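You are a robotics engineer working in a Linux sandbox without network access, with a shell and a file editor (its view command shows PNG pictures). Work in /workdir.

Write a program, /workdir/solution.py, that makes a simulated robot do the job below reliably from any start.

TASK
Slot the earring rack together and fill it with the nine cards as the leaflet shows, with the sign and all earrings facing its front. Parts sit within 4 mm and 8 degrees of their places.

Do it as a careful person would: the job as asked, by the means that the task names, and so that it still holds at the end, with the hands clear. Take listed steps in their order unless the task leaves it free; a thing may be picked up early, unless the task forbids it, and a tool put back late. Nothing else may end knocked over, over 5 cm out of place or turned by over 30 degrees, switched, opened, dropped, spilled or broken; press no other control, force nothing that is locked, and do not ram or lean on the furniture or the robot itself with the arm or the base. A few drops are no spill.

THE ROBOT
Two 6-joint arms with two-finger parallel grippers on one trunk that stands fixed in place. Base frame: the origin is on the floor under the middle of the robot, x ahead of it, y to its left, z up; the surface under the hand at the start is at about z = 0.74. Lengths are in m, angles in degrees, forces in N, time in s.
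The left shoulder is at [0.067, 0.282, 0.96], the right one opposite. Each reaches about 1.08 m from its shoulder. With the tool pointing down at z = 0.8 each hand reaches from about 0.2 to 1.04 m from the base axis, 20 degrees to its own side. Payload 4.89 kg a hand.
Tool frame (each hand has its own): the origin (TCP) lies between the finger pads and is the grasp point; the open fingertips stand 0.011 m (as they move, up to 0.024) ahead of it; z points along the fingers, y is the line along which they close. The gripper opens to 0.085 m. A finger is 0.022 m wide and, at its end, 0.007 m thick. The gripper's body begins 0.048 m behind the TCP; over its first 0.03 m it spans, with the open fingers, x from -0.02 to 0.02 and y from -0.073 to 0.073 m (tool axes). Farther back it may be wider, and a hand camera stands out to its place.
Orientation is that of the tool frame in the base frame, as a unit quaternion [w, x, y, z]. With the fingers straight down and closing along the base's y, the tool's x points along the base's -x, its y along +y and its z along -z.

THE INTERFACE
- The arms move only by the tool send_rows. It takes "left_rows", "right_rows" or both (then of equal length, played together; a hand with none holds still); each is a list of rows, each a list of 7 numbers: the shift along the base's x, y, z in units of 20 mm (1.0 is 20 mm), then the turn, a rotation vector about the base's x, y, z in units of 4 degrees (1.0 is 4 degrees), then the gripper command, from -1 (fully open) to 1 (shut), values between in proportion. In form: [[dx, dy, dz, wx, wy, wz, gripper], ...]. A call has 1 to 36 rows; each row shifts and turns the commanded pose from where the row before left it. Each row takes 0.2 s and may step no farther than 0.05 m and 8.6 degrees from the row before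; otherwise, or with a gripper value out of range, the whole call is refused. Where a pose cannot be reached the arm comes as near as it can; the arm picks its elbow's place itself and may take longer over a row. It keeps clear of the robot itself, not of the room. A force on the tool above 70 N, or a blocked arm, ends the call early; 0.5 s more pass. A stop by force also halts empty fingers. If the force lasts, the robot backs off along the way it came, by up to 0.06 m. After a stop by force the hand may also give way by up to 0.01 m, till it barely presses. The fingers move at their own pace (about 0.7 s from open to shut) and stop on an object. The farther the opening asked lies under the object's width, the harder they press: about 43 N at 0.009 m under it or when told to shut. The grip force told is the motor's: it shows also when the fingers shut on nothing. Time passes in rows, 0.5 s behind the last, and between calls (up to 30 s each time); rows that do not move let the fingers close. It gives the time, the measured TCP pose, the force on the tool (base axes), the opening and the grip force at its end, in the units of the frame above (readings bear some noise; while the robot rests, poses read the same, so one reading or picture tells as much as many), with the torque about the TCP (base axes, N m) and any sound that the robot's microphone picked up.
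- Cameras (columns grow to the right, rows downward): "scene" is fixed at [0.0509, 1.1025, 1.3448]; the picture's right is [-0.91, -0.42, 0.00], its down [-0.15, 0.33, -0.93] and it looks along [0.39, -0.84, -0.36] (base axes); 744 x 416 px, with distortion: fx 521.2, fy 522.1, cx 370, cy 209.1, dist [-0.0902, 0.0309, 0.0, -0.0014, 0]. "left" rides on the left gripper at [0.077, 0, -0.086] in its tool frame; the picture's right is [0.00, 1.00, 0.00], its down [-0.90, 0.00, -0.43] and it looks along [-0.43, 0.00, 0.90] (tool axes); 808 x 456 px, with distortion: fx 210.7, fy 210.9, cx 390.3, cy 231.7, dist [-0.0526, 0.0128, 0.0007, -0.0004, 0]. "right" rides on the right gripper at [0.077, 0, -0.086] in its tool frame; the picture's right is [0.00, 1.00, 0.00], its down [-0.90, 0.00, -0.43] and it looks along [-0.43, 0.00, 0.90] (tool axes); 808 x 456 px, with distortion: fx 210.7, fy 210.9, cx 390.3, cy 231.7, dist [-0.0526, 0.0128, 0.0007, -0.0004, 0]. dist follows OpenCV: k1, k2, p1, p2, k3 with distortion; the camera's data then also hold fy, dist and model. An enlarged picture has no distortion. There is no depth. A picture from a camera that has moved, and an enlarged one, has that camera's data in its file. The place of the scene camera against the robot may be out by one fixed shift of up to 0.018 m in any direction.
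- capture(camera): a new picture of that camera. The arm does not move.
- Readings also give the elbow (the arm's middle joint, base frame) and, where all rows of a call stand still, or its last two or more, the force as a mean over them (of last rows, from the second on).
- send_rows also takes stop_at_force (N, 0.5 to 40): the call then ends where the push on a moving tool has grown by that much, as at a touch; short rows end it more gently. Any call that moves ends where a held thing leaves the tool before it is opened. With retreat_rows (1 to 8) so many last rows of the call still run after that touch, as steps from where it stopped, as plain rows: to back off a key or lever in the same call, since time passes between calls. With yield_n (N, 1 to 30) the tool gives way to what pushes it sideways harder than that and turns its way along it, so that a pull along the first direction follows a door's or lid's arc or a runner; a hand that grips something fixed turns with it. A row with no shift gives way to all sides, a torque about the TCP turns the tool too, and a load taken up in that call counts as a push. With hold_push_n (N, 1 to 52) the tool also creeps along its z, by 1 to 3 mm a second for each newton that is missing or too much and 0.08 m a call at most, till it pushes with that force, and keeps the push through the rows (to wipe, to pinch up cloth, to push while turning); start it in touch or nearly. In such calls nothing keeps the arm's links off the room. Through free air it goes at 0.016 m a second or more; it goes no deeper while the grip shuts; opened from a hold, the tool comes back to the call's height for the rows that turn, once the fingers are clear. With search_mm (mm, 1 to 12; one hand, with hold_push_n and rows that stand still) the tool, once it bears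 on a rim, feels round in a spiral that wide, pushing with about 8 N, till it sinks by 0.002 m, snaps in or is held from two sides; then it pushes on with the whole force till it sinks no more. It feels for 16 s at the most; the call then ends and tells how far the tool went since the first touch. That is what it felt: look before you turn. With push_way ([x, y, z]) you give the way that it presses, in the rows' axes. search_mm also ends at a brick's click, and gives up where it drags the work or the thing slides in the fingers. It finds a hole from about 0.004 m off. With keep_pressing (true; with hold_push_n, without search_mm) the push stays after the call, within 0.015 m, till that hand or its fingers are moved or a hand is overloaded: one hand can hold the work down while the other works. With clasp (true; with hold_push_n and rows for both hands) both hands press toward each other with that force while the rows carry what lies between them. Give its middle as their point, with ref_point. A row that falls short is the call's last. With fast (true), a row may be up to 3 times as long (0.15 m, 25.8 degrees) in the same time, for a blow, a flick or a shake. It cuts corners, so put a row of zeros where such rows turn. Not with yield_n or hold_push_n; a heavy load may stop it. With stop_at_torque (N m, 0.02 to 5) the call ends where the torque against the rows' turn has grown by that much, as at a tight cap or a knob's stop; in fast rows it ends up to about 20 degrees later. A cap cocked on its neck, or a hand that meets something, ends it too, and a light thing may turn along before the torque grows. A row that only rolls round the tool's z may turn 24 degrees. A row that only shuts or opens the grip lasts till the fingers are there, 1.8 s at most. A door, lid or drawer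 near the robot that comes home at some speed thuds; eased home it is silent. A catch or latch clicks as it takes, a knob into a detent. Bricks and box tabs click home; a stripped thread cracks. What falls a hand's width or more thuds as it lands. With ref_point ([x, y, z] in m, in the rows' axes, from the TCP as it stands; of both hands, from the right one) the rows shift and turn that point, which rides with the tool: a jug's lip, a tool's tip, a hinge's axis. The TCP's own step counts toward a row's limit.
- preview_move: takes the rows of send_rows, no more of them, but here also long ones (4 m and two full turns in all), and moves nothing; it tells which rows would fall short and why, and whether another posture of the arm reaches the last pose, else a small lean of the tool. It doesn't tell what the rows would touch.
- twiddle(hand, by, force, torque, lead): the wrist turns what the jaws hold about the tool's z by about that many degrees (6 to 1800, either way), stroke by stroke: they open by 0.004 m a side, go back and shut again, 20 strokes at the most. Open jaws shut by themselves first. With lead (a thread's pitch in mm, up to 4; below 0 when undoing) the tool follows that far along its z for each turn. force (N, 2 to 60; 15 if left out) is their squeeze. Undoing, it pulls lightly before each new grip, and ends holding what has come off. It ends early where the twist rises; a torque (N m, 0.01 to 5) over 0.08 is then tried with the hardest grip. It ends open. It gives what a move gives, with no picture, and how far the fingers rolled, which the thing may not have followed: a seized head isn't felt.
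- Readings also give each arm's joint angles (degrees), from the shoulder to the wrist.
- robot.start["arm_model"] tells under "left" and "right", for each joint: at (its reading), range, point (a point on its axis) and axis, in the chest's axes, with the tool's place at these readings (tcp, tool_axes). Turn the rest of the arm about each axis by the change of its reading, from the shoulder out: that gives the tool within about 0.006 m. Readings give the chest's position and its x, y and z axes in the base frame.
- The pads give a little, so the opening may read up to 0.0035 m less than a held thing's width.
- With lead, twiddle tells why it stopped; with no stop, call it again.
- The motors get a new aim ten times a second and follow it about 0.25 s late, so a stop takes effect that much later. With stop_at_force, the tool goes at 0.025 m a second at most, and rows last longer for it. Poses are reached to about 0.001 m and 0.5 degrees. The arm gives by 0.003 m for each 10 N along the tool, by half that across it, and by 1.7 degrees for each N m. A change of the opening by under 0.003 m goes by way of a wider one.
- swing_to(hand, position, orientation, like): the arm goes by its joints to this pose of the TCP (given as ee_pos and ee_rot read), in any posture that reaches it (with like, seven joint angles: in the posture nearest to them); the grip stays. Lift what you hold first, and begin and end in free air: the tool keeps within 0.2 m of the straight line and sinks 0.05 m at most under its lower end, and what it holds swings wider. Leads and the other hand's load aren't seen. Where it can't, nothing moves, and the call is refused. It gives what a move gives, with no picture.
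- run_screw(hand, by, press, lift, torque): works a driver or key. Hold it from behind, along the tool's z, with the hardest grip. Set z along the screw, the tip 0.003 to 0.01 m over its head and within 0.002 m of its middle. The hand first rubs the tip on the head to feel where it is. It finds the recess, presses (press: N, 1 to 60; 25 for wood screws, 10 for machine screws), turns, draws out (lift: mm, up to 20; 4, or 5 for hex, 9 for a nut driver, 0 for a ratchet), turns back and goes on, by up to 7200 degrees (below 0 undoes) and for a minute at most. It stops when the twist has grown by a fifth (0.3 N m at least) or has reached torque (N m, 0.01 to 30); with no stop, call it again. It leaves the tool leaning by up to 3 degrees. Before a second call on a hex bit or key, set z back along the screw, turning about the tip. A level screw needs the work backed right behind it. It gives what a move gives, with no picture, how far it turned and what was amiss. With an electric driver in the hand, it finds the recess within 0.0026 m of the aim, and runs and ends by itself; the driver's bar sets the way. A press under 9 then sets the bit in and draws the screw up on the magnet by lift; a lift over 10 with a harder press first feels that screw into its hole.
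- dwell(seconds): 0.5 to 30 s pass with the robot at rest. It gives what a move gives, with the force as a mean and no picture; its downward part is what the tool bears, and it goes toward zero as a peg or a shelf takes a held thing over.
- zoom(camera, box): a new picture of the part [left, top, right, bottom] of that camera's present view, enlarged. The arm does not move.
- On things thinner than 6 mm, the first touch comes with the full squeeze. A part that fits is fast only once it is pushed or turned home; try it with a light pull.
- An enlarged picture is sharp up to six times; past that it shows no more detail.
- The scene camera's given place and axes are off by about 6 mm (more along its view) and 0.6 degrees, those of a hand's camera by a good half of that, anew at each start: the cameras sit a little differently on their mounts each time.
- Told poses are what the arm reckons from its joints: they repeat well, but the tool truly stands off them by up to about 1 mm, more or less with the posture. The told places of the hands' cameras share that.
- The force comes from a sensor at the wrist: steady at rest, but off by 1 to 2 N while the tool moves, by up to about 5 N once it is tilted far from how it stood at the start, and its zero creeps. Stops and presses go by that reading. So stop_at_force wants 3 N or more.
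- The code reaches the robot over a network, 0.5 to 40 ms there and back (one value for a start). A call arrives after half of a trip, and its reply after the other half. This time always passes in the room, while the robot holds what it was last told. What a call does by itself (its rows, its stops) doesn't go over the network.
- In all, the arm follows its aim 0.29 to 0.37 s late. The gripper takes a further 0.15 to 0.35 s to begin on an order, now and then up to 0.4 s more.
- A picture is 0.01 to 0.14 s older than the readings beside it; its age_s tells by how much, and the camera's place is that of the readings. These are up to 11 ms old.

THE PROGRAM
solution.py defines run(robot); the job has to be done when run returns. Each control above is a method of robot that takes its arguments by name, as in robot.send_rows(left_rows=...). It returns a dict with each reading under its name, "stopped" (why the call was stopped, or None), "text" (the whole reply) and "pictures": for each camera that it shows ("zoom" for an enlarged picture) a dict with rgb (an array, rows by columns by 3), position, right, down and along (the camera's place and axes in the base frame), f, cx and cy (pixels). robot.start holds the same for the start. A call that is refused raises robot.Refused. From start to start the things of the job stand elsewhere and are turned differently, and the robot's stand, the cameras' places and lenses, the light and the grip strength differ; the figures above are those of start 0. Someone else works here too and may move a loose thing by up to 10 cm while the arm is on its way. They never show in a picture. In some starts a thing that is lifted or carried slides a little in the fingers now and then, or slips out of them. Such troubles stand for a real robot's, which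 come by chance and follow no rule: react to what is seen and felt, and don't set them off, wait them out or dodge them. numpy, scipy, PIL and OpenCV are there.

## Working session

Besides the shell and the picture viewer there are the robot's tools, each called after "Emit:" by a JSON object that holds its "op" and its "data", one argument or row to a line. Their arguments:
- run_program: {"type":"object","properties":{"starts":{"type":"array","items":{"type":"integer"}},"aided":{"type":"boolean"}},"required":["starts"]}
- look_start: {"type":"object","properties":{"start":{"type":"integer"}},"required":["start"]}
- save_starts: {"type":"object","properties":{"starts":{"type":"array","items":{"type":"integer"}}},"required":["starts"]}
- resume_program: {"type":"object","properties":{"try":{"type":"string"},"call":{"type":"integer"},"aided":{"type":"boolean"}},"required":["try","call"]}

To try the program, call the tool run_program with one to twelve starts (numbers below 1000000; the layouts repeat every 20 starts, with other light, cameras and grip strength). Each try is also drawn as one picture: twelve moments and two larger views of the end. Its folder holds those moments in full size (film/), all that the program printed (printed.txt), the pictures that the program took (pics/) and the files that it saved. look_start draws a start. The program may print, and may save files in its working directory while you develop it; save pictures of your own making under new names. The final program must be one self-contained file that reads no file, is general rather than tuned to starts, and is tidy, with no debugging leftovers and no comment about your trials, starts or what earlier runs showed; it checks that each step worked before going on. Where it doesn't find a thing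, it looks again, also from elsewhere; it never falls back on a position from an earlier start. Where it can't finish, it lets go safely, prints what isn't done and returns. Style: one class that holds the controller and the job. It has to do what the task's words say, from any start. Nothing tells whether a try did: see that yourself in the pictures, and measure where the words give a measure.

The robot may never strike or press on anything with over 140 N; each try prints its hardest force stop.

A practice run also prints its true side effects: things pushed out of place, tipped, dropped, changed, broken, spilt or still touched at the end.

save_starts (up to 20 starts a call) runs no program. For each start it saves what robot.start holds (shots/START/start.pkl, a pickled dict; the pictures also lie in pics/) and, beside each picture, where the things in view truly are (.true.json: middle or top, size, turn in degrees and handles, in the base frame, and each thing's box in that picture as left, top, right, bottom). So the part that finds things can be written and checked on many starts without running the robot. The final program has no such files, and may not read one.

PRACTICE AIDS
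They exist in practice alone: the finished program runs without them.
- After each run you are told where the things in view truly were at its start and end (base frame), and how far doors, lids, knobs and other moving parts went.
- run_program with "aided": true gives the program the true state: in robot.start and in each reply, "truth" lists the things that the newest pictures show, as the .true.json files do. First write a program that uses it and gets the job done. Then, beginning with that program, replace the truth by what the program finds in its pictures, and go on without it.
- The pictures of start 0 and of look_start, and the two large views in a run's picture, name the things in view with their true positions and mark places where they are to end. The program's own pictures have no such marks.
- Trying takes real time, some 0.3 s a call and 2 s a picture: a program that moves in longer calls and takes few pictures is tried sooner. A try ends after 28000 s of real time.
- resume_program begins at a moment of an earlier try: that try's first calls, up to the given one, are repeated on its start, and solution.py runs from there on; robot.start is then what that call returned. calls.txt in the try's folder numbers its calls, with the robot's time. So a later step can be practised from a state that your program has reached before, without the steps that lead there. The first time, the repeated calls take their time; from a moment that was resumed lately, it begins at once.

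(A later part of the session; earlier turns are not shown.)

Emit:
{"op": "run_program", "data": {
  "starts": [20,21,22,23,24,25,26,27,28,29,30,31],
  "aided": true
}}

```text
start 20: the program ran to its end; ended at 1271 s after 507 calls; force stops 0; side effects: none; picture: runs/018_start20/film.png
truly, at the start (base frame, m): rack base middle [0.669, -0.023, 0.749], turned -114.0 degrees; stepped side panel middle [0.8, 0.275, 0.846], turned -100.0 degrees; stepped side panel middle [0.791, 0.221, 0.846], turned -100.0 degrees; slotted rail middle [0.442, -0.158, 0.751], turned 54.0 degrees; black earring card middle [0.562, 0.263, 0.779], turned -93.0 degrees; black earring card middle [0.598, 0.189, 0.779], turned -93.0 degrees; black earring card middle [0.646, 0.331, 0.779], turned -93.0 degrees; slotted rail middle [0.608, -0.337, 0.751], turned -70.0 degrees; white earring card middle [0.566, 0.335, 0.779], turned -93.0 degrees; white earring card middle [0.602, 0.261, 0.779], turned -93.0 degrees; white earring card middle [0.638, 0.187, 0.779], turned -93.0 degrees; slotted rail middle [0.719, -0.344, 0.751], turned -92.0 degrees; brown earring card middle [0.558, 0.191, 0.779], turned -93.0 degrees; brown earring card middle [0.606, 0.333, 0.779], turned -93.0 degrees; brown earring card middle [0.642, 0.259, 0.779], turned -93.0 degrees; green sign middle [0.808, -0.374, 0.769], turned -87.0 degrees
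truly, at the end (base frame, m): rack base middle [0.669, -0.023, 0.749], turned -114.0 degrees; stepped side panel middle [0.703, 0.055, 0.846], turned -114.0 degrees; stepped side panel middle [0.635, -0.101, 0.846], turned -113.0 degrees; slotted rail middle [0.662, -0.019, 0.812], turned -114.0 degrees; black earring card middle [0.622, -0.001, 0.815], turned -114.0 degrees; black earring card middle [0.647, 0.056, 0.815], turned -114.0 degrees; black earring card middle [0.596, -0.061, 0.815], turned -114.0 degrees; slotted rail middle [0.698, -0.035, 0.842], turned 67.0 degrees; white earring card middle [0.634, -0.077, 0.845], turned -114.0 degrees; white earring card middle [0.684, 0.041, 0.845], turned -114.0 degrees; white earring card middle [0.658, -0.018, 0.845], turned -114.0 degrees; slotted rail middle [0.625, -0.003, 0.782], turned -114.0 degrees; brown earring card middle [0.695, -0.034, 0.875], turned -113.0 degrees; brown earring card middle [0.671, -0.092, 0.875], turned -114.0 degrees; brown earring card middle [0.721, 0.025, 0.875], turned -113.0 degrees; green sign middle [0.724, -0.047, 0.941], turned -113.0 degrees
The rack is put together and holds all nine cards.
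t 1270.9 pics 162 real 1570

start 21: the program ran to its end; ended at 751 s after 321 calls; force stops 0; side effects: none; picture: runs/018_start21/film.png
truly, at the start (base frame, m): rack base middle [0.606, -0.118, 0.749], turned 179.0 degrees; stepped side panel middle [0.951, 0.159, 0.846], turned -125.0 degrees; stepped side panel middle [0.919, 0.115, 0.846], turned -125.0 degrees; slotted rail middle [0.55, -0.426, 0.751], turned -77.0 degrees; black earring card middle [0.644, 0.143, 0.779], turned -108.0 degrees; black earring card middle [0.659, 0.062, 0.779], turned -108.0 degrees; black earring card middle [0.742, 0.186, 0.779], turned -108.0 degrees; slotted rail middle [0.649, -0.39, 0.751], turned -90.0 degrees; white earring card middle [0.667, 0.211, 0.779], turned -108.0 degrees; white earring card middle [0.682, 0.131, 0.779], turned -108.0 degrees; white earring card middle [0.697, 0.05, 0.779], turned -108.0 degrees; slotted rail middle [0.727, -0.44, 0.751], turned -90.0 degrees; brown earring card middle [0.621, 0.075, 0.779], turned -108.0 degrees; brown earring card middle [0.705, 0.199, 0.779], turned -108.0 degrees; brown earring card middle [0.72, 0.118, 0.779], turned -108.0 degrees; green sign middle [0.803, -0.347, 0.769], turned -90.0 degrees
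truly, at the end (base frame, m): rack base middle [0.607, -0.119, 0.749], turned 179.0 degrees; stepped side panel middle [0.522, -0.118, 0.846], turned 179.0 degrees; stepped side panel middle [0.692, -0.12, 0.846], turned 179.0 degrees; slotted rail middle [0.608, -0.071, 0.782], turned 179.0 degrees; black earring card middle [0.543, -0.066, 0.815], turned 179.0 degrees; black earring card middle [0.672, -0.068, 0.815], turned 179.0 degrees; black earring card middle [0.608, -0.067, 0.815], turned 179.0 degrees; slotted rail middle [0.606, -0.151, 0.842], turned 179.0 degrees; white earring card middle [0.67, -0.108, 0.845], turned 179.0 degrees; white earring card middle [0.543, -0.107, 0.845], turned 179.0 degrees; white earring card middle [0.607, -0.107, 0.845], turned 179.0 degrees; slotted rail middle [0.607, -0.111, 0.812], turned 179.0 degrees; brown earring card middle [0.606, -0.147, 0.875], turned 179.0 degrees; brown earring card middle [0.542, -0.147, 0.875], turned 179.0 degrees; brown earring card middle [0.671, -0.148, 0.875], turned 179.0 degrees; green sign middle [0.606, -0.179, 0.941], turned 179.0 degrees
The rack is put together and holds all nine cards.
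t 750.6 pics 102 real 942

start 22: the program ran to its end; ended at 519 s after 200 calls; force stops 0; side effects: none; picture: runs/018_start22/film.png
truly, at the start (base frame, m): rack base middle [0.607, -0.076, 0.749], turned 93.0 degrees; stepped side panel middle [0.847, 0.22, 0.846], turned -109.0 degrees; stepped side panel middle [0.829, 0.169, 0.846], turned -109.0 degrees; slotted rail middle [0.475, -0.304, 0.751], turned -13.0 degrees; black earring card middle [0.511, 0.189, 0.779], turned -91.0 degrees; black earring card middle [0.55, 0.117, 0.779], turned -91.0 degrees; black earring card middle [0.592, 0.26, 0.779], turned -91.0 degrees; slotted rail middle [0.63, -0.399, 0.751], turned -85.0 degrees; white earring card middle [0.512, 0.261, 0.779], turned -91.0 degrees; white earring card middle [0.551, 0.189, 0.779], turned -91.0 degrees; white earring card middle [0.59, 0.116, 0.779], turned -91.0 degrees; slotted rail middle [0.689, -0.48, 0.751], turned -91.0 degrees; brown earring card middle [0.51, 0.117, 0.779], turned -91.0 degrees; brown earring card middle [0.552, 0.261, 0.779], turned -91.0 degrees; brown earring card middle [0.591, 0.188, 0.779], turned -91.0 degrees; green sign middle [0.814, -0.414, 0.769], turned -89.0 degrees
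truly, at the end (base frame, m): rack base middle [0.606, -0.076, 0.749], turned 93.0 degrees; stepped side panel middle [0.602, 0.009, 0.846], turned 93.0 degrees; stepped side panel middle [0.611, -0.161, 0.846], turned 93.0 degrees; slotted rail middle [0.575, -0.078, 0.842], turned -87.0 degrees; black earring card middle [0.658, -0.009, 0.815], turned 93.0 degrees; black earring card middle [0.646, 0.009, 0.846], turned 31.0 degrees; black earring card middle [0.592, 0.26, 0.779], turned -91.0 degrees; slotted rail middle [0.615, -0.076, 0.812], turned -87.0 degrees; white earring card middle [0.512, 0.261, 0.779], turned -91.0 degrees; white earring card middle [0.551, 0.189, 0.779], turned -91.0 degrees; white earring card middle [0.59, 0.116, 0.779], turned -91.0 degrees; slotted rail middle [0.655, -0.073, 0.783], turned -87.0 degrees; brown earring card middle [0.51, 0.117, 0.779], turned -91.0 degrees; brown earring card middle [0.552, 0.261, 0.779], turned -91.0 degrees; brown earring card middle [0.591, 0.188, 0.779], turned -91.0 degrees; green sign middle [0.814, -0.414, 0.769], turned -89.0 degrees
GAVE UP black card no hand gets at the black card call 198
Not finished: no hand gets at the black card. Not in place: black card, white card, brown card, sign.
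t 518.7 pics 68 real 706

start 23: the program ran to its end; ended at 881 s after 350 calls; force stops 0; side effects: none; picture: runs/018_start23/film.png
truly, at the start (base frame, m): rack base middle [0.649, -0.04, 0.749], turned 102.0 degrees; stepped side panel middle [0.745, 0.233, 0.846], turned -87.0 degrees; stepped side panel middle [0.748, 0.179, 0.846], turned -87.0 degrees; slotted rail middle [0.345, -0.136, 0.751], turned -64.0 degrees; black earring card middle [0.397, 0.128, 0.779], turned -72.0 degrees; black earring card middle [0.457, 0.072, 0.779], turned -72.0 degrees; black earring card middle [0.45, 0.222, 0.779], turned -72.0 degrees; slotted rail middle [0.516, -0.36, 0.751], turned -95.0 degrees; white earring card middle [0.374, 0.196, 0.779], turned -72.0 degrees; white earring card middle [0.435, 0.141, 0.779], turned -72.0 degrees; white earring card middle [0.495, 0.085, 0.779], turned -72.0 degrees; slotted rail middle [0.605, -0.3, 0.751], turned -101.0 degrees; brown earring card middle [0.419, 0.06, 0.779], turned -72.0 degrees; brown earring card middle [0.412, 0.209, 0.779], turned -72.0 degrees; brown earring card middle [0.472, 0.153, 0.779], turned -72.0 degrees; green sign middle [0.7, -0.375, 0.769], turned -79.0 degrees
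truly, at the end (base frame, m): rack base middle [0.649, -0.04, 0.749], turned 102.0 degrees; stepped side panel middle [0.632, 0.043, 0.846], turned 102.0 degrees; stepped side panel middle [0.666, -0.123, 0.846], turned 102.0 degrees; slotted rail middle [0.618, -0.047, 0.842], turned -78.0 degrees; black earring card middle [0.7, -0.03, 0.815], turned 101.0 degrees; black earring card middle [0.687, 0.033, 0.815], turned 101.0 degrees; black earring card middle [0.712, -0.092, 0.815], turned 101.0 degrees; slotted rail middle [0.657, -0.039, 0.812], turned -78.0 degrees; white earring card middle [0.673, -0.101, 0.845], turned 102.0 degrees; white earring card middle [0.647, 0.025, 0.845], turned 102.0 degrees; white earring card middle [0.66, -0.037, 0.845], turned 102.0 degrees; slotted rail middle [0.696, -0.03, 0.782], turned -79.0 degrees; brown earring card middle [0.608, 0.017, 0.875], turned 102.0 degrees; brown earring card middle [0.633, -0.109, 0.875], turned 101.0 degrees; brown earring card middle [0.62, -0.046, 0.875], turned 102.0 degrees; green sign middle [0.59, -0.052, 0.941], turned 102.0 degrees
The rack is put together and holds all nine cards.
t 881.5 pics 107 real 1127

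start 24: the program ran to its end; ended at 630 s after 246 calls; force stops 0; side effects: none; picture: runs/018_start24/film.png
truly, at the start (base frame, m): rack base middle [0.618, -0.118, 0.749], turned 12.0 degrees; stepped side panel middle [0.831, 0.116, 0.846], turned -97.0 degrees; stepped side panel middle [0.824, 0.063, 0.846], turned -97.0 degrees; slotted rail middle [0.47, -0.489, 0.751], turned -51.0 degrees; black earring card middle [0.463, 0.164, 0.779], turned -119.0 degrees; black earring card middle [0.463, 0.081, 0.779], turned -119.0 degrees; black earring card middle [0.568, 0.188, 0.779], turned -119.0 degrees; slotted rail middle [0.398, -0.229, 0.751], turned -120.0 degrees; white earring card middle [0.498, 0.226, 0.779], turned -119.0 degrees; white earring card middle [0.498, 0.144, 0.779], turned -119.0 degrees; white earring card middle [0.498, 0.062, 0.779], turned -119.0 degrees; slotted rail middle [0.585, -0.386, 0.751], turned -90.0 degrees; brown earring card middle [0.428, 0.101, 0.779], turned -119.0 degrees; brown earring card middle [0.533, 0.207, 0.779], turned -119.0 degrees; brown earring card middle [0.533, 0.125, 0.779], turned -119.0 degrees; green sign middle [0.7, -0.387, 0.769], turned -80.0 degrees
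truly, at the end (base frame, m): rack base middle [0.618, -0.118, 0.749], turned 12.0 degrees; stepped side panel middle [0.701, -0.1, 0.846], turned 12.0 degrees; stepped side panel middle [0.535, -0.136, 0.846], turned 12.0 degrees; slotted rail middle [0.628, -0.165, 0.782], turned 12.0 degrees; black earring card middle [0.692, -0.155, 0.815], turned 12.0 degrees; black earring card middle [0.567, -0.182, 0.815], turned 12.0 degrees; black earring card middle [0.629, -0.168, 0.815], turned 12.0 degrees; slotted rail middle [0.62, -0.126, 0.812], turned -168.0 degrees; white earring card middle [0.54, -0.064, 0.787], turned -26.0 degrees; white earring card middle [0.683, -0.116, 0.845], turned 12.0 degrees; white earring card middle [0.621, -0.13, 0.845], turned 12.0 degrees; slotted rail middle [0.611, -0.087, 0.842], turned -168.0 degrees; brown earring card middle [0.428, 0.101, 0.779], turned -119.0 degrees; brown earring card middle [0.532, 0.207, 0.779], turned -119.0 degrees; brown earring card middle [0.533, 0.125, 0.779], turned -119.0 degrees; green sign middle [0.7, -0.387, 0.769], turned -80.0 degrees
GAVE UP white card no hand gets at the white card call 244
Not finished: no hand gets at the white card. Not in place: white card, brown card, sign.
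t 630.2 pics 76 real 844

start 25: the program ran to its end; ended at 423 s after 173 calls; force stops 0; side effects: none; picture: runs/018_start25/film.png
truly, at the start (base frame, m): rack base middle [0.483, 0.022, 0.749], turned -39.0 degrees; stepped side panel middle [0.847, 0.195, 0.846], turned -113.0 degrees; stepped side panel middle [0.826, 0.145, 0.846], turned -113.0 degrees; slotted rail middle [0.435, -0.278, 0.751], turned -73.0 degrees; black earring card middle [0.491, 0.287, 0.779], turned -71.0 degrees; black earring card middle [0.552, 0.232, 0.779], turned -71.0 degrees; black earring card middle [0.543, 0.382, 0.779], turned -71.0 degrees; slotted rail middle [0.551, -0.277, 0.751], turned -106.0 degrees; white earring card middle [0.468, 0.355, 0.779], turned -71.0 degrees; white earring card middle [0.529, 0.3, 0.779], turned -71.0 degrees; white earring card middle [0.59, 0.245, 0.779], turned -71.0 degrees; slotted rail middle [0.622, -0.272, 0.751], turned -90.0 degrees; brown earring card middle [0.515, 0.219, 0.779], turned -71.0 degrees; brown earring card middle [0.506, 0.369, 0.779], turned -71.0 degrees; brown earring card middle [0.567, 0.314, 0.779], turned -71.0 degrees; green sign middle [0.698, -0.214, 0.769], turned -81.0 degrees
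truly, at the end (base frame, m): rack base middle [0.483, 0.022, 0.749], turned -39.0 degrees; stepped side panel middle [0.417, 0.076, 0.846], turned -39.0 degrees; stepped side panel middle [0.549, -0.031, 0.846], turned -39.0 degrees; slotted rail middle [0.453, -0.015, 0.782], turned 141.0 degrees; black earring card middle [0.44, 0.295, 0.743], turned 108.0 degrees; black earring card middle [0.401, 0.022, 0.815], turned -39.0 degrees; black earring card middle [0.544, 0.382, 0.779], turned -71.0 degrees; slotted rail middle [0.503, 0.048, 0.842], turned 141.0 degrees; white earring card middle [0.469, 0.355, 0.779], turned -71.0 degrees; white earring card middle [0.53, 0.301, 0.779], turned -71.0 degrees; white earring card middle [0.592, 0.246, 0.779], turned -71.0 degrees; slotted rail middle [0.478, 0.016, 0.812], turned 141.0 degrees; brown earring card middle [0.516, 0.22, 0.779], turned -71.0 degrees; brown earring card middle [0.506, 0.369, 0.779], turned -71.0 degrees; brown earring card middle [0.568, 0.314, 0.779], turned -71.0 degrees; green sign middle [0.698, -0.214, 0.769], turned -81.0 degrees
GAVE UP black card no hand gets at the black card call 171
Not finished: no hand gets at the black card. Not in place: black card, white card, brown card, sign.
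t 423.0 pics 56 real 576

start 26: the program ran to its end; ended at 995 s after 335 calls; force stops 0; side effects: none; picture: runs/018_start26/film.png
truly, at the start (base frame, m): rack base middle [0.575, 0.014, 0.749], turned 52.0 degrees; stepped side panel middle [0.791, 0.259, 0.846], turned -84.0 degrees; stepped side panel middle [0.797, 0.205, 0.846], turned -84.0 degrees; slotted rail middle [0.516, -0.295, 0.751], turned 107.0 degrees; black earring card middle [0.507, 0.303, 0.779], turned -110.0 degrees; black earring card middle [0.519, 0.222, 0.779], turned -110.0 degrees; black earring card middle [0.607, 0.343, 0.779], turned -110.0 degrees; slotted rail middle [0.627, -0.272, 0.751], turned -93.0 degrees; white earring card middle [0.531, 0.371, 0.779], turned -110.0 degrees; white earring card middle [0.544, 0.29, 0.779], turned -110.0 degrees; white earring card middle [0.557, 0.208, 0.779], turned -110.0 degrees; slotted rail middle [0.695, -0.274, 0.751], turned -94.0 degrees; brown earring card middle [0.482, 0.236, 0.779], turned -110.0 degrees; brown earring card middle [0.569, 0.357, 0.779], turned -110.0 degrees; brown earring card middle [0.582, 0.276, 0.779], turned -110.0 degrees; green sign middle [0.777, -0.145, 0.769], turned -91.0 degrees
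truly, at the end (base frame, m): rack base middle [0.579, 0.012, 0.749], turned 51.0 degrees; stepped side panel middle [0.632, 0.078, 0.846], turned 51.0 degrees; stepped side panel middle [0.526, -0.053, 0.846], turned 51.0 degrees; slotted rail middle [0.616, -0.018, 0.783], turned 51.0 degrees; black earring card middle [0.542, 0.155, 0.754], turned 178.0 degrees; black earring card middle [0.66, 0.03, 0.815], turned 51.0 degrees; black earring card middle [0.605, 0.344, 0.779], turned -110.0 degrees; slotted rail middle [0.554, 0.033, 0.843], turned -129.0 degrees; white earring card middle [0.53, 0.371, 0.779], turned -110.0 degrees; white earring card middle [0.543, 0.29, 0.779], turned -110.0 degrees; white earring card middle [0.556, 0.209, 0.779], turned -110.0 degrees; slotted rail middle [0.585, 0.007, 0.813], turned -129.0 degrees; brown earring card middle [0.481, 0.236, 0.779], turned -110.0 degrees; brown earring card middle [0.568, 0.357, 0.779], turned -110.0 degrees; brown earring card middle [0.581, 0.276, 0.779], turned -110.0 degrees; green sign middle [0.777, -0.145, 0.769], turned -91.0 degrees
GAVE UP black card no hand gets at the black card call 333
Not finished: no hand gets at the black card. Not in place: black card, white card, brown card, sign.
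t 994.8 pics 112 real 1248

start 27: the program ran to its end; ended at 828 s after 298 calls; force stops 0; side effects: none; picture: runs/018_start27/film.png
truly, at the start (base frame, m): rack base middle [0.731, -0.059, 0.749], turned 10.0 degrees; stepped side panel middle [0.969, 0.136, 0.846], turned -53.0 degrees; stepped side panel middle [1.002, 0.093, 0.846], turned -53.0 degrees; slotted rail middle [0.649, -0.461, 0.751], turned 84.0 degrees; black earring card middle [0.596, 0.227, 0.779], turned -117.0 degrees; black earring card middle [0.599, 0.144, 0.779], turned -117.0 degrees; black earring card middle [0.7, 0.254, 0.779], turned -117.0 degrees; slotted rail middle [0.787, -0.314, 0.751], turned -86.0 degrees; white earring card middle [0.629, 0.291, 0.779], turned -117.0 degrees; white earring card middle [0.632, 0.209, 0.779], turned -117.0 degrees; white earring card middle [0.634, 0.126, 0.779], turned -117.0 degrees; slotted rail middle [0.509, -0.265, 0.751], turned 83.0 degrees; brown earring card middle [0.563, 0.163, 0.779], turned -117.0 degrees; brown earring card middle [0.664, 0.273, 0.779], turned -117.0 degrees; brown earring card middle [0.667, 0.19, 0.779], turned -117.0 degrees; green sign middle [0.86, -0.409, 0.769], turned -88.0 degrees
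truly, at the end (base frame, m): rack base middle [0.731, -0.058, 0.749], turned 10.0 degrees; stepped side panel middle [0.815, -0.044, 0.846], turned 10.0 degrees; stepped side panel middle [0.647, -0.073, 0.846], turned 10.0 degrees; slotted rail middle [0.733, -0.066, 0.812], turned 10.0 degrees; black earring card middle [0.676, -0.12, 0.815], turned 10.0 degrees; black earring card middle [0.74, -0.11, 0.815], turned 10.0 degrees; black earring card middle [0.803, -0.098, 0.815], turned 10.0 degrees; slotted rail middle [0.726, -0.027, 0.842], turned -171.0 degrees; white earring card middle [0.629, 0.291, 0.779], turned -117.0 degrees; white earring card middle [0.632, 0.208, 0.779], turned -117.0 degrees; white earring card middle [0.638, 0.027, 0.749], turned -104.0 degrees; slotted rail middle [0.739, -0.106, 0.782], turned 10.0 degrees; brown earring card middle [0.563, 0.163, 0.779], turned -117.0 degrees; brown earring card middle [0.665, 0.273, 0.779], turned -117.0 degrees; brown earring card middle [0.667, 0.19, 0.779], turned -117.0 degrees; green sign middle [0.86, -0.409, 0.769], turned -88.0 degrees
GAVE UP white card no hand gets at the white card call 296
Not finished: no hand gets at the white card. Not in place: white card, brown card, sign.
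t 828.1 pics 92 real 1047

start 28: the program ran to its end; ended at 1140 s after 403 calls; force stops 0; side effects: none; picture: runs/018_start28/film.png
truly, at the start (base frame, m): rack base middle [0.662, -0.071, 0.749], turned 102.0 degrees; stepped side panel middle [0.908, 0.114, 0.846], turned -56.0 degrees; stepped side panel middle [0.937, 0.069, 0.846], turned -56.0 degrees; slotted rail middle [0.615, -0.352, 0.751], turned -70.0 degrees; black earring card middle [0.592, 0.233, 0.779], turned -114.0 degrees; black earring card middle [0.6, 0.151, 0.779], turned -114.0 degrees; black earring card middle [0.695, 0.266, 0.779], turned -114.0 degrees; slotted rail middle [0.47, -0.258, 0.751], turned 67.0 degrees; white earring card middle [0.621, 0.299, 0.779], turned -114.0 degrees; white earring card middle [0.629, 0.217, 0.779], turned -114.0 degrees; white earring card middle [0.636, 0.135, 0.779], turned -114.0 degrees; slotted rail middle [0.718, -0.367, 0.751], turned -84.0 degrees; brown earring card middle [0.563, 0.167, 0.779], turned -114.0 degrees; brown earring card middle [0.658, 0.282, 0.779], turned -114.0 degrees; brown earring card middle [0.665, 0.2, 0.779], turned -114.0 degrees; green sign middle [0.798, -0.404, 0.769], turned -84.0 degrees
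truly, at the end (base frame, m): rack base middle [0.662, -0.072, 0.749], turned 102.0 degrees; stepped side panel middle [0.644, 0.011, 0.846], turned 102.0 degrees; stepped side panel middle [0.68, -0.155, 0.846], turned 102.0 degrees; slotted rail middle [0.67, -0.07, 0.812], turned -78.0 degrees; black earring card middle [0.713, -0.061, 0.815], turned 102.0 degrees; black earring card middle [0.699, 0.002, 0.815], turned 102.0 degrees; black earring card middle [0.725, -0.124, 0.815], turned 102.0 degrees; slotted rail middle [0.709, -0.062, 0.782], turned 102.0 degrees; white earring card middle [0.686, -0.132, 0.845], turned 102.0 degrees; white earring card middle [0.673, -0.07, 0.845], turned 102.0 degrees; white earring card middle [0.661, -0.007, 0.845], turned 102.0 degrees; slotted rail middle [0.631, -0.079, 0.842], turned -78.0 degrees; brown earring card middle [0.62, -0.015, 0.875], turned 102.0 degrees; brown earring card middle [0.644, -0.053, 0.787], turned -78.0 degrees; brown earring card middle [0.634, -0.079, 0.875], turned 102.0 degrees; green sign middle [0.798, -0.404, 0.769], turned -84.0 degrees
GAVE UP brown card no hand gets at the brown card call 401
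Not finished: no hand gets at the brown card. Not in place: brown card, sign.
t 1140.2 pics 129 real 1447

start 29: the program ran to its end; ended at 491 s after 194 calls; force stops 0; side effects: none; picture: runs/018_start29/film.png
truly, at the start (base frame, m): rack base middle [0.484, -0.057, 0.749], turned 98.0 degrees; stepped side panel middle [0.872, 0.286, 0.846], turned -83.0 degrees; stepped side panel middle [0.878, 0.232, 0.846], turned -83.0 degrees; slotted rail middle [0.467, -0.312, 0.751], turned -109.0 degrees; black earring card middle [0.661, 0.288, 0.779], turned -82.0 degrees; black earring card middle [0.71, 0.222, 0.779], turned -82.0 degrees; black earring card middle [0.731, 0.37, 0.779], turned -82.0 degrees; slotted rail middle [0.662, -0.227, 0.751], turned -82.0 degrees; white earring card middle [0.651, 0.36, 0.779], turned -82.0 degrees; white earring card middle [0.701, 0.294, 0.779], turned -82.0 degrees; white earring card middle [0.75, 0.228, 0.779], turned -82.0 degrees; slotted rail middle [0.719, -0.221, 0.751], turned -92.0 degrees; brown earring card middle [0.671, 0.217, 0.779], turned -82.0 degrees; brown earring card middle [0.691, 0.365, 0.779], turned -82.0 degrees; brown earring card middle [0.74, 0.299, 0.779], turned -82.0 degrees; green sign middle [0.819, -0.238, 0.769], turned -91.0 degrees
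truly, at the end (base frame, m): rack base middle [0.484, -0.057, 0.749], turned 98.0 degrees; stepped side panel middle [0.472, 0.027, 0.846], turned 98.0 degrees; stepped side panel middle [0.496, -0.141, 0.846], turned 98.0 degrees; slotted rail middle [0.531, -0.05, 0.782], turned -82.0 degrees; black earring card middle [0.535, -0.05, 0.815], turned 98.0 degrees; black earring card middle [0.525, 0.014, 0.815], turned 98.0 degrees; black earring card middle [0.709, 0.35, 0.784], turned -82.0 degrees; slotted rail middle [0.492, -0.056, 0.812], turned -82.0 degrees; white earring card middle [0.651, 0.36, 0.779], turned -82.0 degrees; white earring card middle [0.701, 0.294, 0.779], turned -82.0 degrees; white earring card middle [0.75, 0.228, 0.779], turned -82.0 degrees; slotted rail middle [0.452, -0.061, 0.842], turned -82.0 degrees; brown earring card middle [0.671, 0.217, 0.779], turned -82.0 degrees; brown earring card middle [0.691, 0.365, 0.779], turned -82.0 degrees; brown earring card middle [0.74, 0.299, 0.779], turned -82.0 degrees; green sign middle [0.819, -0.238, 0.769], turned -91.0 degrees
GAVE UP black card no hand gets at the black card call 192
Not finished: no hand gets at the black card. Not in place: black card, white card, brown card, sign.
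t 491.2 pics 61 real 657

start 30: the program ran to its end; ended at 605 s after 250 calls; force stops 0; side effects: none; picture: runs/018_start30/film.png
truly, at the start (base frame, m): rack base middle [0.412, -0.017, 0.749], turned -79.0 degrees; stepped side panel middle [0.718, 0.344, 0.846], turned -122.0 degrees; stepped side panel middle [0.69, 0.298, 0.846], turned -122.0 degrees; slotted rail middle [0.453, -0.342, 0.751], turned -78.0 degrees; black earring card middle [0.462, 0.331, 0.779], turned -104.0 degrees; black earring card middle [0.484, 0.252, 0.779], turned -104.0 degrees; black earring card middle [0.557, 0.382, 0.779], turned -104.0 degrees; slotted rail middle [0.59, -0.31, 0.751], turned -84.0 degrees; white earring card middle [0.479, 0.401, 0.779], turned -104.0 degrees; white earring card middle [0.501, 0.322, 0.779], turned -104.0 degrees; white earring card middle [0.523, 0.243, 0.779], turned -104.0 degrees; slotted rail middle [0.723, 0.047, 0.751], turned 76.0 degrees; brown earring card middle [0.445, 0.261, 0.779], turned -104.0 degrees; brown earring card middle [0.518, 0.392, 0.779], turned -104.0 degrees; brown earring card middle [0.54, 0.312, 0.779], turned -104.0 degrees; green sign middle [0.681, -0.285, 0.769], turned -77.0 degrees
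truly, at the end (base frame, m): rack base middle [0.412, -0.016, 0.749], turned -79.0 degrees; stepped side panel middle [0.397, 0.067, 0.846], turned 101.0 degrees; stepped side panel middle [0.428, -0.1, 0.846], turned 101.0 degrees; slotted rail middle [0.42, -0.015, 0.812], turned -80.0 degrees; black earring card middle [0.463, -0.007, 0.815], turned 100.0 degrees; black earring card middle [0.452, 0.055, 0.815], turned 100.0 degrees; black earring card middle [0.475, -0.069, 0.815], turned 100.0 degrees; slotted rail middle [0.459, -0.008, 0.782], turned -80.0 degrees; white earring card middle [0.479, 0.401, 0.779], turned -104.0 degrees; white earring card middle [0.522, 0.317, 0.783], turned -104.0 degrees; white earring card middle [0.424, -0.014, 0.845], turned 100.0 degrees; slotted rail middle [0.38, -0.022, 0.842], turned 100.0 degrees; brown earring card middle [0.445, 0.261, 0.779], turned -104.0 degrees; brown earring card middle [0.518, 0.392, 0.779], turned -104.0 degrees; brown earring card middle [0.542, 0.312, 0.779], turned -104.0 degrees; green sign middle [0.681, -0.285, 0.769], turned -77.0 degrees
GAVE UP white card no hand gets at the white card call 248
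Not finished: no hand gets at the white card. Not in place: white card, brown card, sign.
t 605.2 pics 81 real 784

start 31: the program ran to its end; ended at 312 s after 127 calls; force stops 0; side effects: none; picture: runs/018_start31/film.png
truly, at the start (base frame, m): rack base middle [0.567, -0.029, 0.749], turned 23.0 degrees; stepped side panel middle [0.735, 0.307, 0.846], turned -87.0 degrees; stepped side panel middle [0.738, 0.253, 0.846], turned -87.0 degrees; slotted rail middle [0.367, -0.328, 0.751], turned -51.0 degrees; black earring card middle [0.383, 0.229, 0.779], turned -87.0 degrees; black earring card middle [0.426, 0.159, 0.779], turned -87.0 degrees; black earring card middle [0.459, 0.305, 0.779], turned -87.0 degrees; slotted rail middle [0.509, -0.316, 0.751], turned -73.0 degrees; white earring card middle [0.379, 0.301, 0.779], turned -87.0 degrees; white earring card middle [0.423, 0.231, 0.779], turned -87.0 degrees; white earring card middle [0.466, 0.161, 0.779], turned -87.0 degrees; slotted rail middle [0.594, -0.285, 0.751], turned -83.0 degrees; brown earring card middle [0.386, 0.157, 0.779], turned -87.0 degrees; brown earring card middle [0.419, 0.303, 0.779], turned -87.0 degrees; brown earring card middle [0.463, 0.233, 0.779], turned -87.0 degrees; green sign middle [0.698, -0.335, 0.769], turned -80.0 degrees
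truly, at the end (base frame, m): rack base middle [0.567, -0.029, 0.749], turned 23.0 degrees; stepped side panel middle [0.646, 0.004, 0.846], turned 23.0 degrees; stepped side panel middle [0.489, -0.062, 0.846], turned 23.0 degrees; slotted rail middle [0.307, -0.364, 0.752], turned -63.0 degrees; black earring card middle [0.383, 0.229, 0.779], turned -87.0 degrees; black earring card middle [0.426, 0.159, 0.779], turned -87.0 degrees; black earring card middle [0.459, 0.305, 0.779], turned -87.0 degrees; slotted rail middle [0.586, -0.074, 0.782], turned -157.0 degrees; white earring card middle [0.379, 0.301, 0.779], turned -87.0 degrees; white earring card middle [0.423, 0.231, 0.779], turned -87.0 degrees; white earring card middle [0.466, 0.161, 0.779], turned -87.0 degrees; slotted rail middle [0.57, -0.037, 0.812], turned -157.0 degrees; brown earring card middle [0.386, 0.157, 0.779], turned -87.0 degrees; brown earring card middle [0.419, 0.303, 0.779], turned -87.0 degrees; brown earring card middle [0.463, 0.233, 0.779], turned -87.0 degrees; green sign middle [0.698, -0.335, 0.769], turned -80.0 degrees
GAVE UP rail the left hand has no free way call 125
Not finished: the left hand has no free way. Not in place: rail, black card, white card, brown card, sign.
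t 311.5 pics 42 real 420
```

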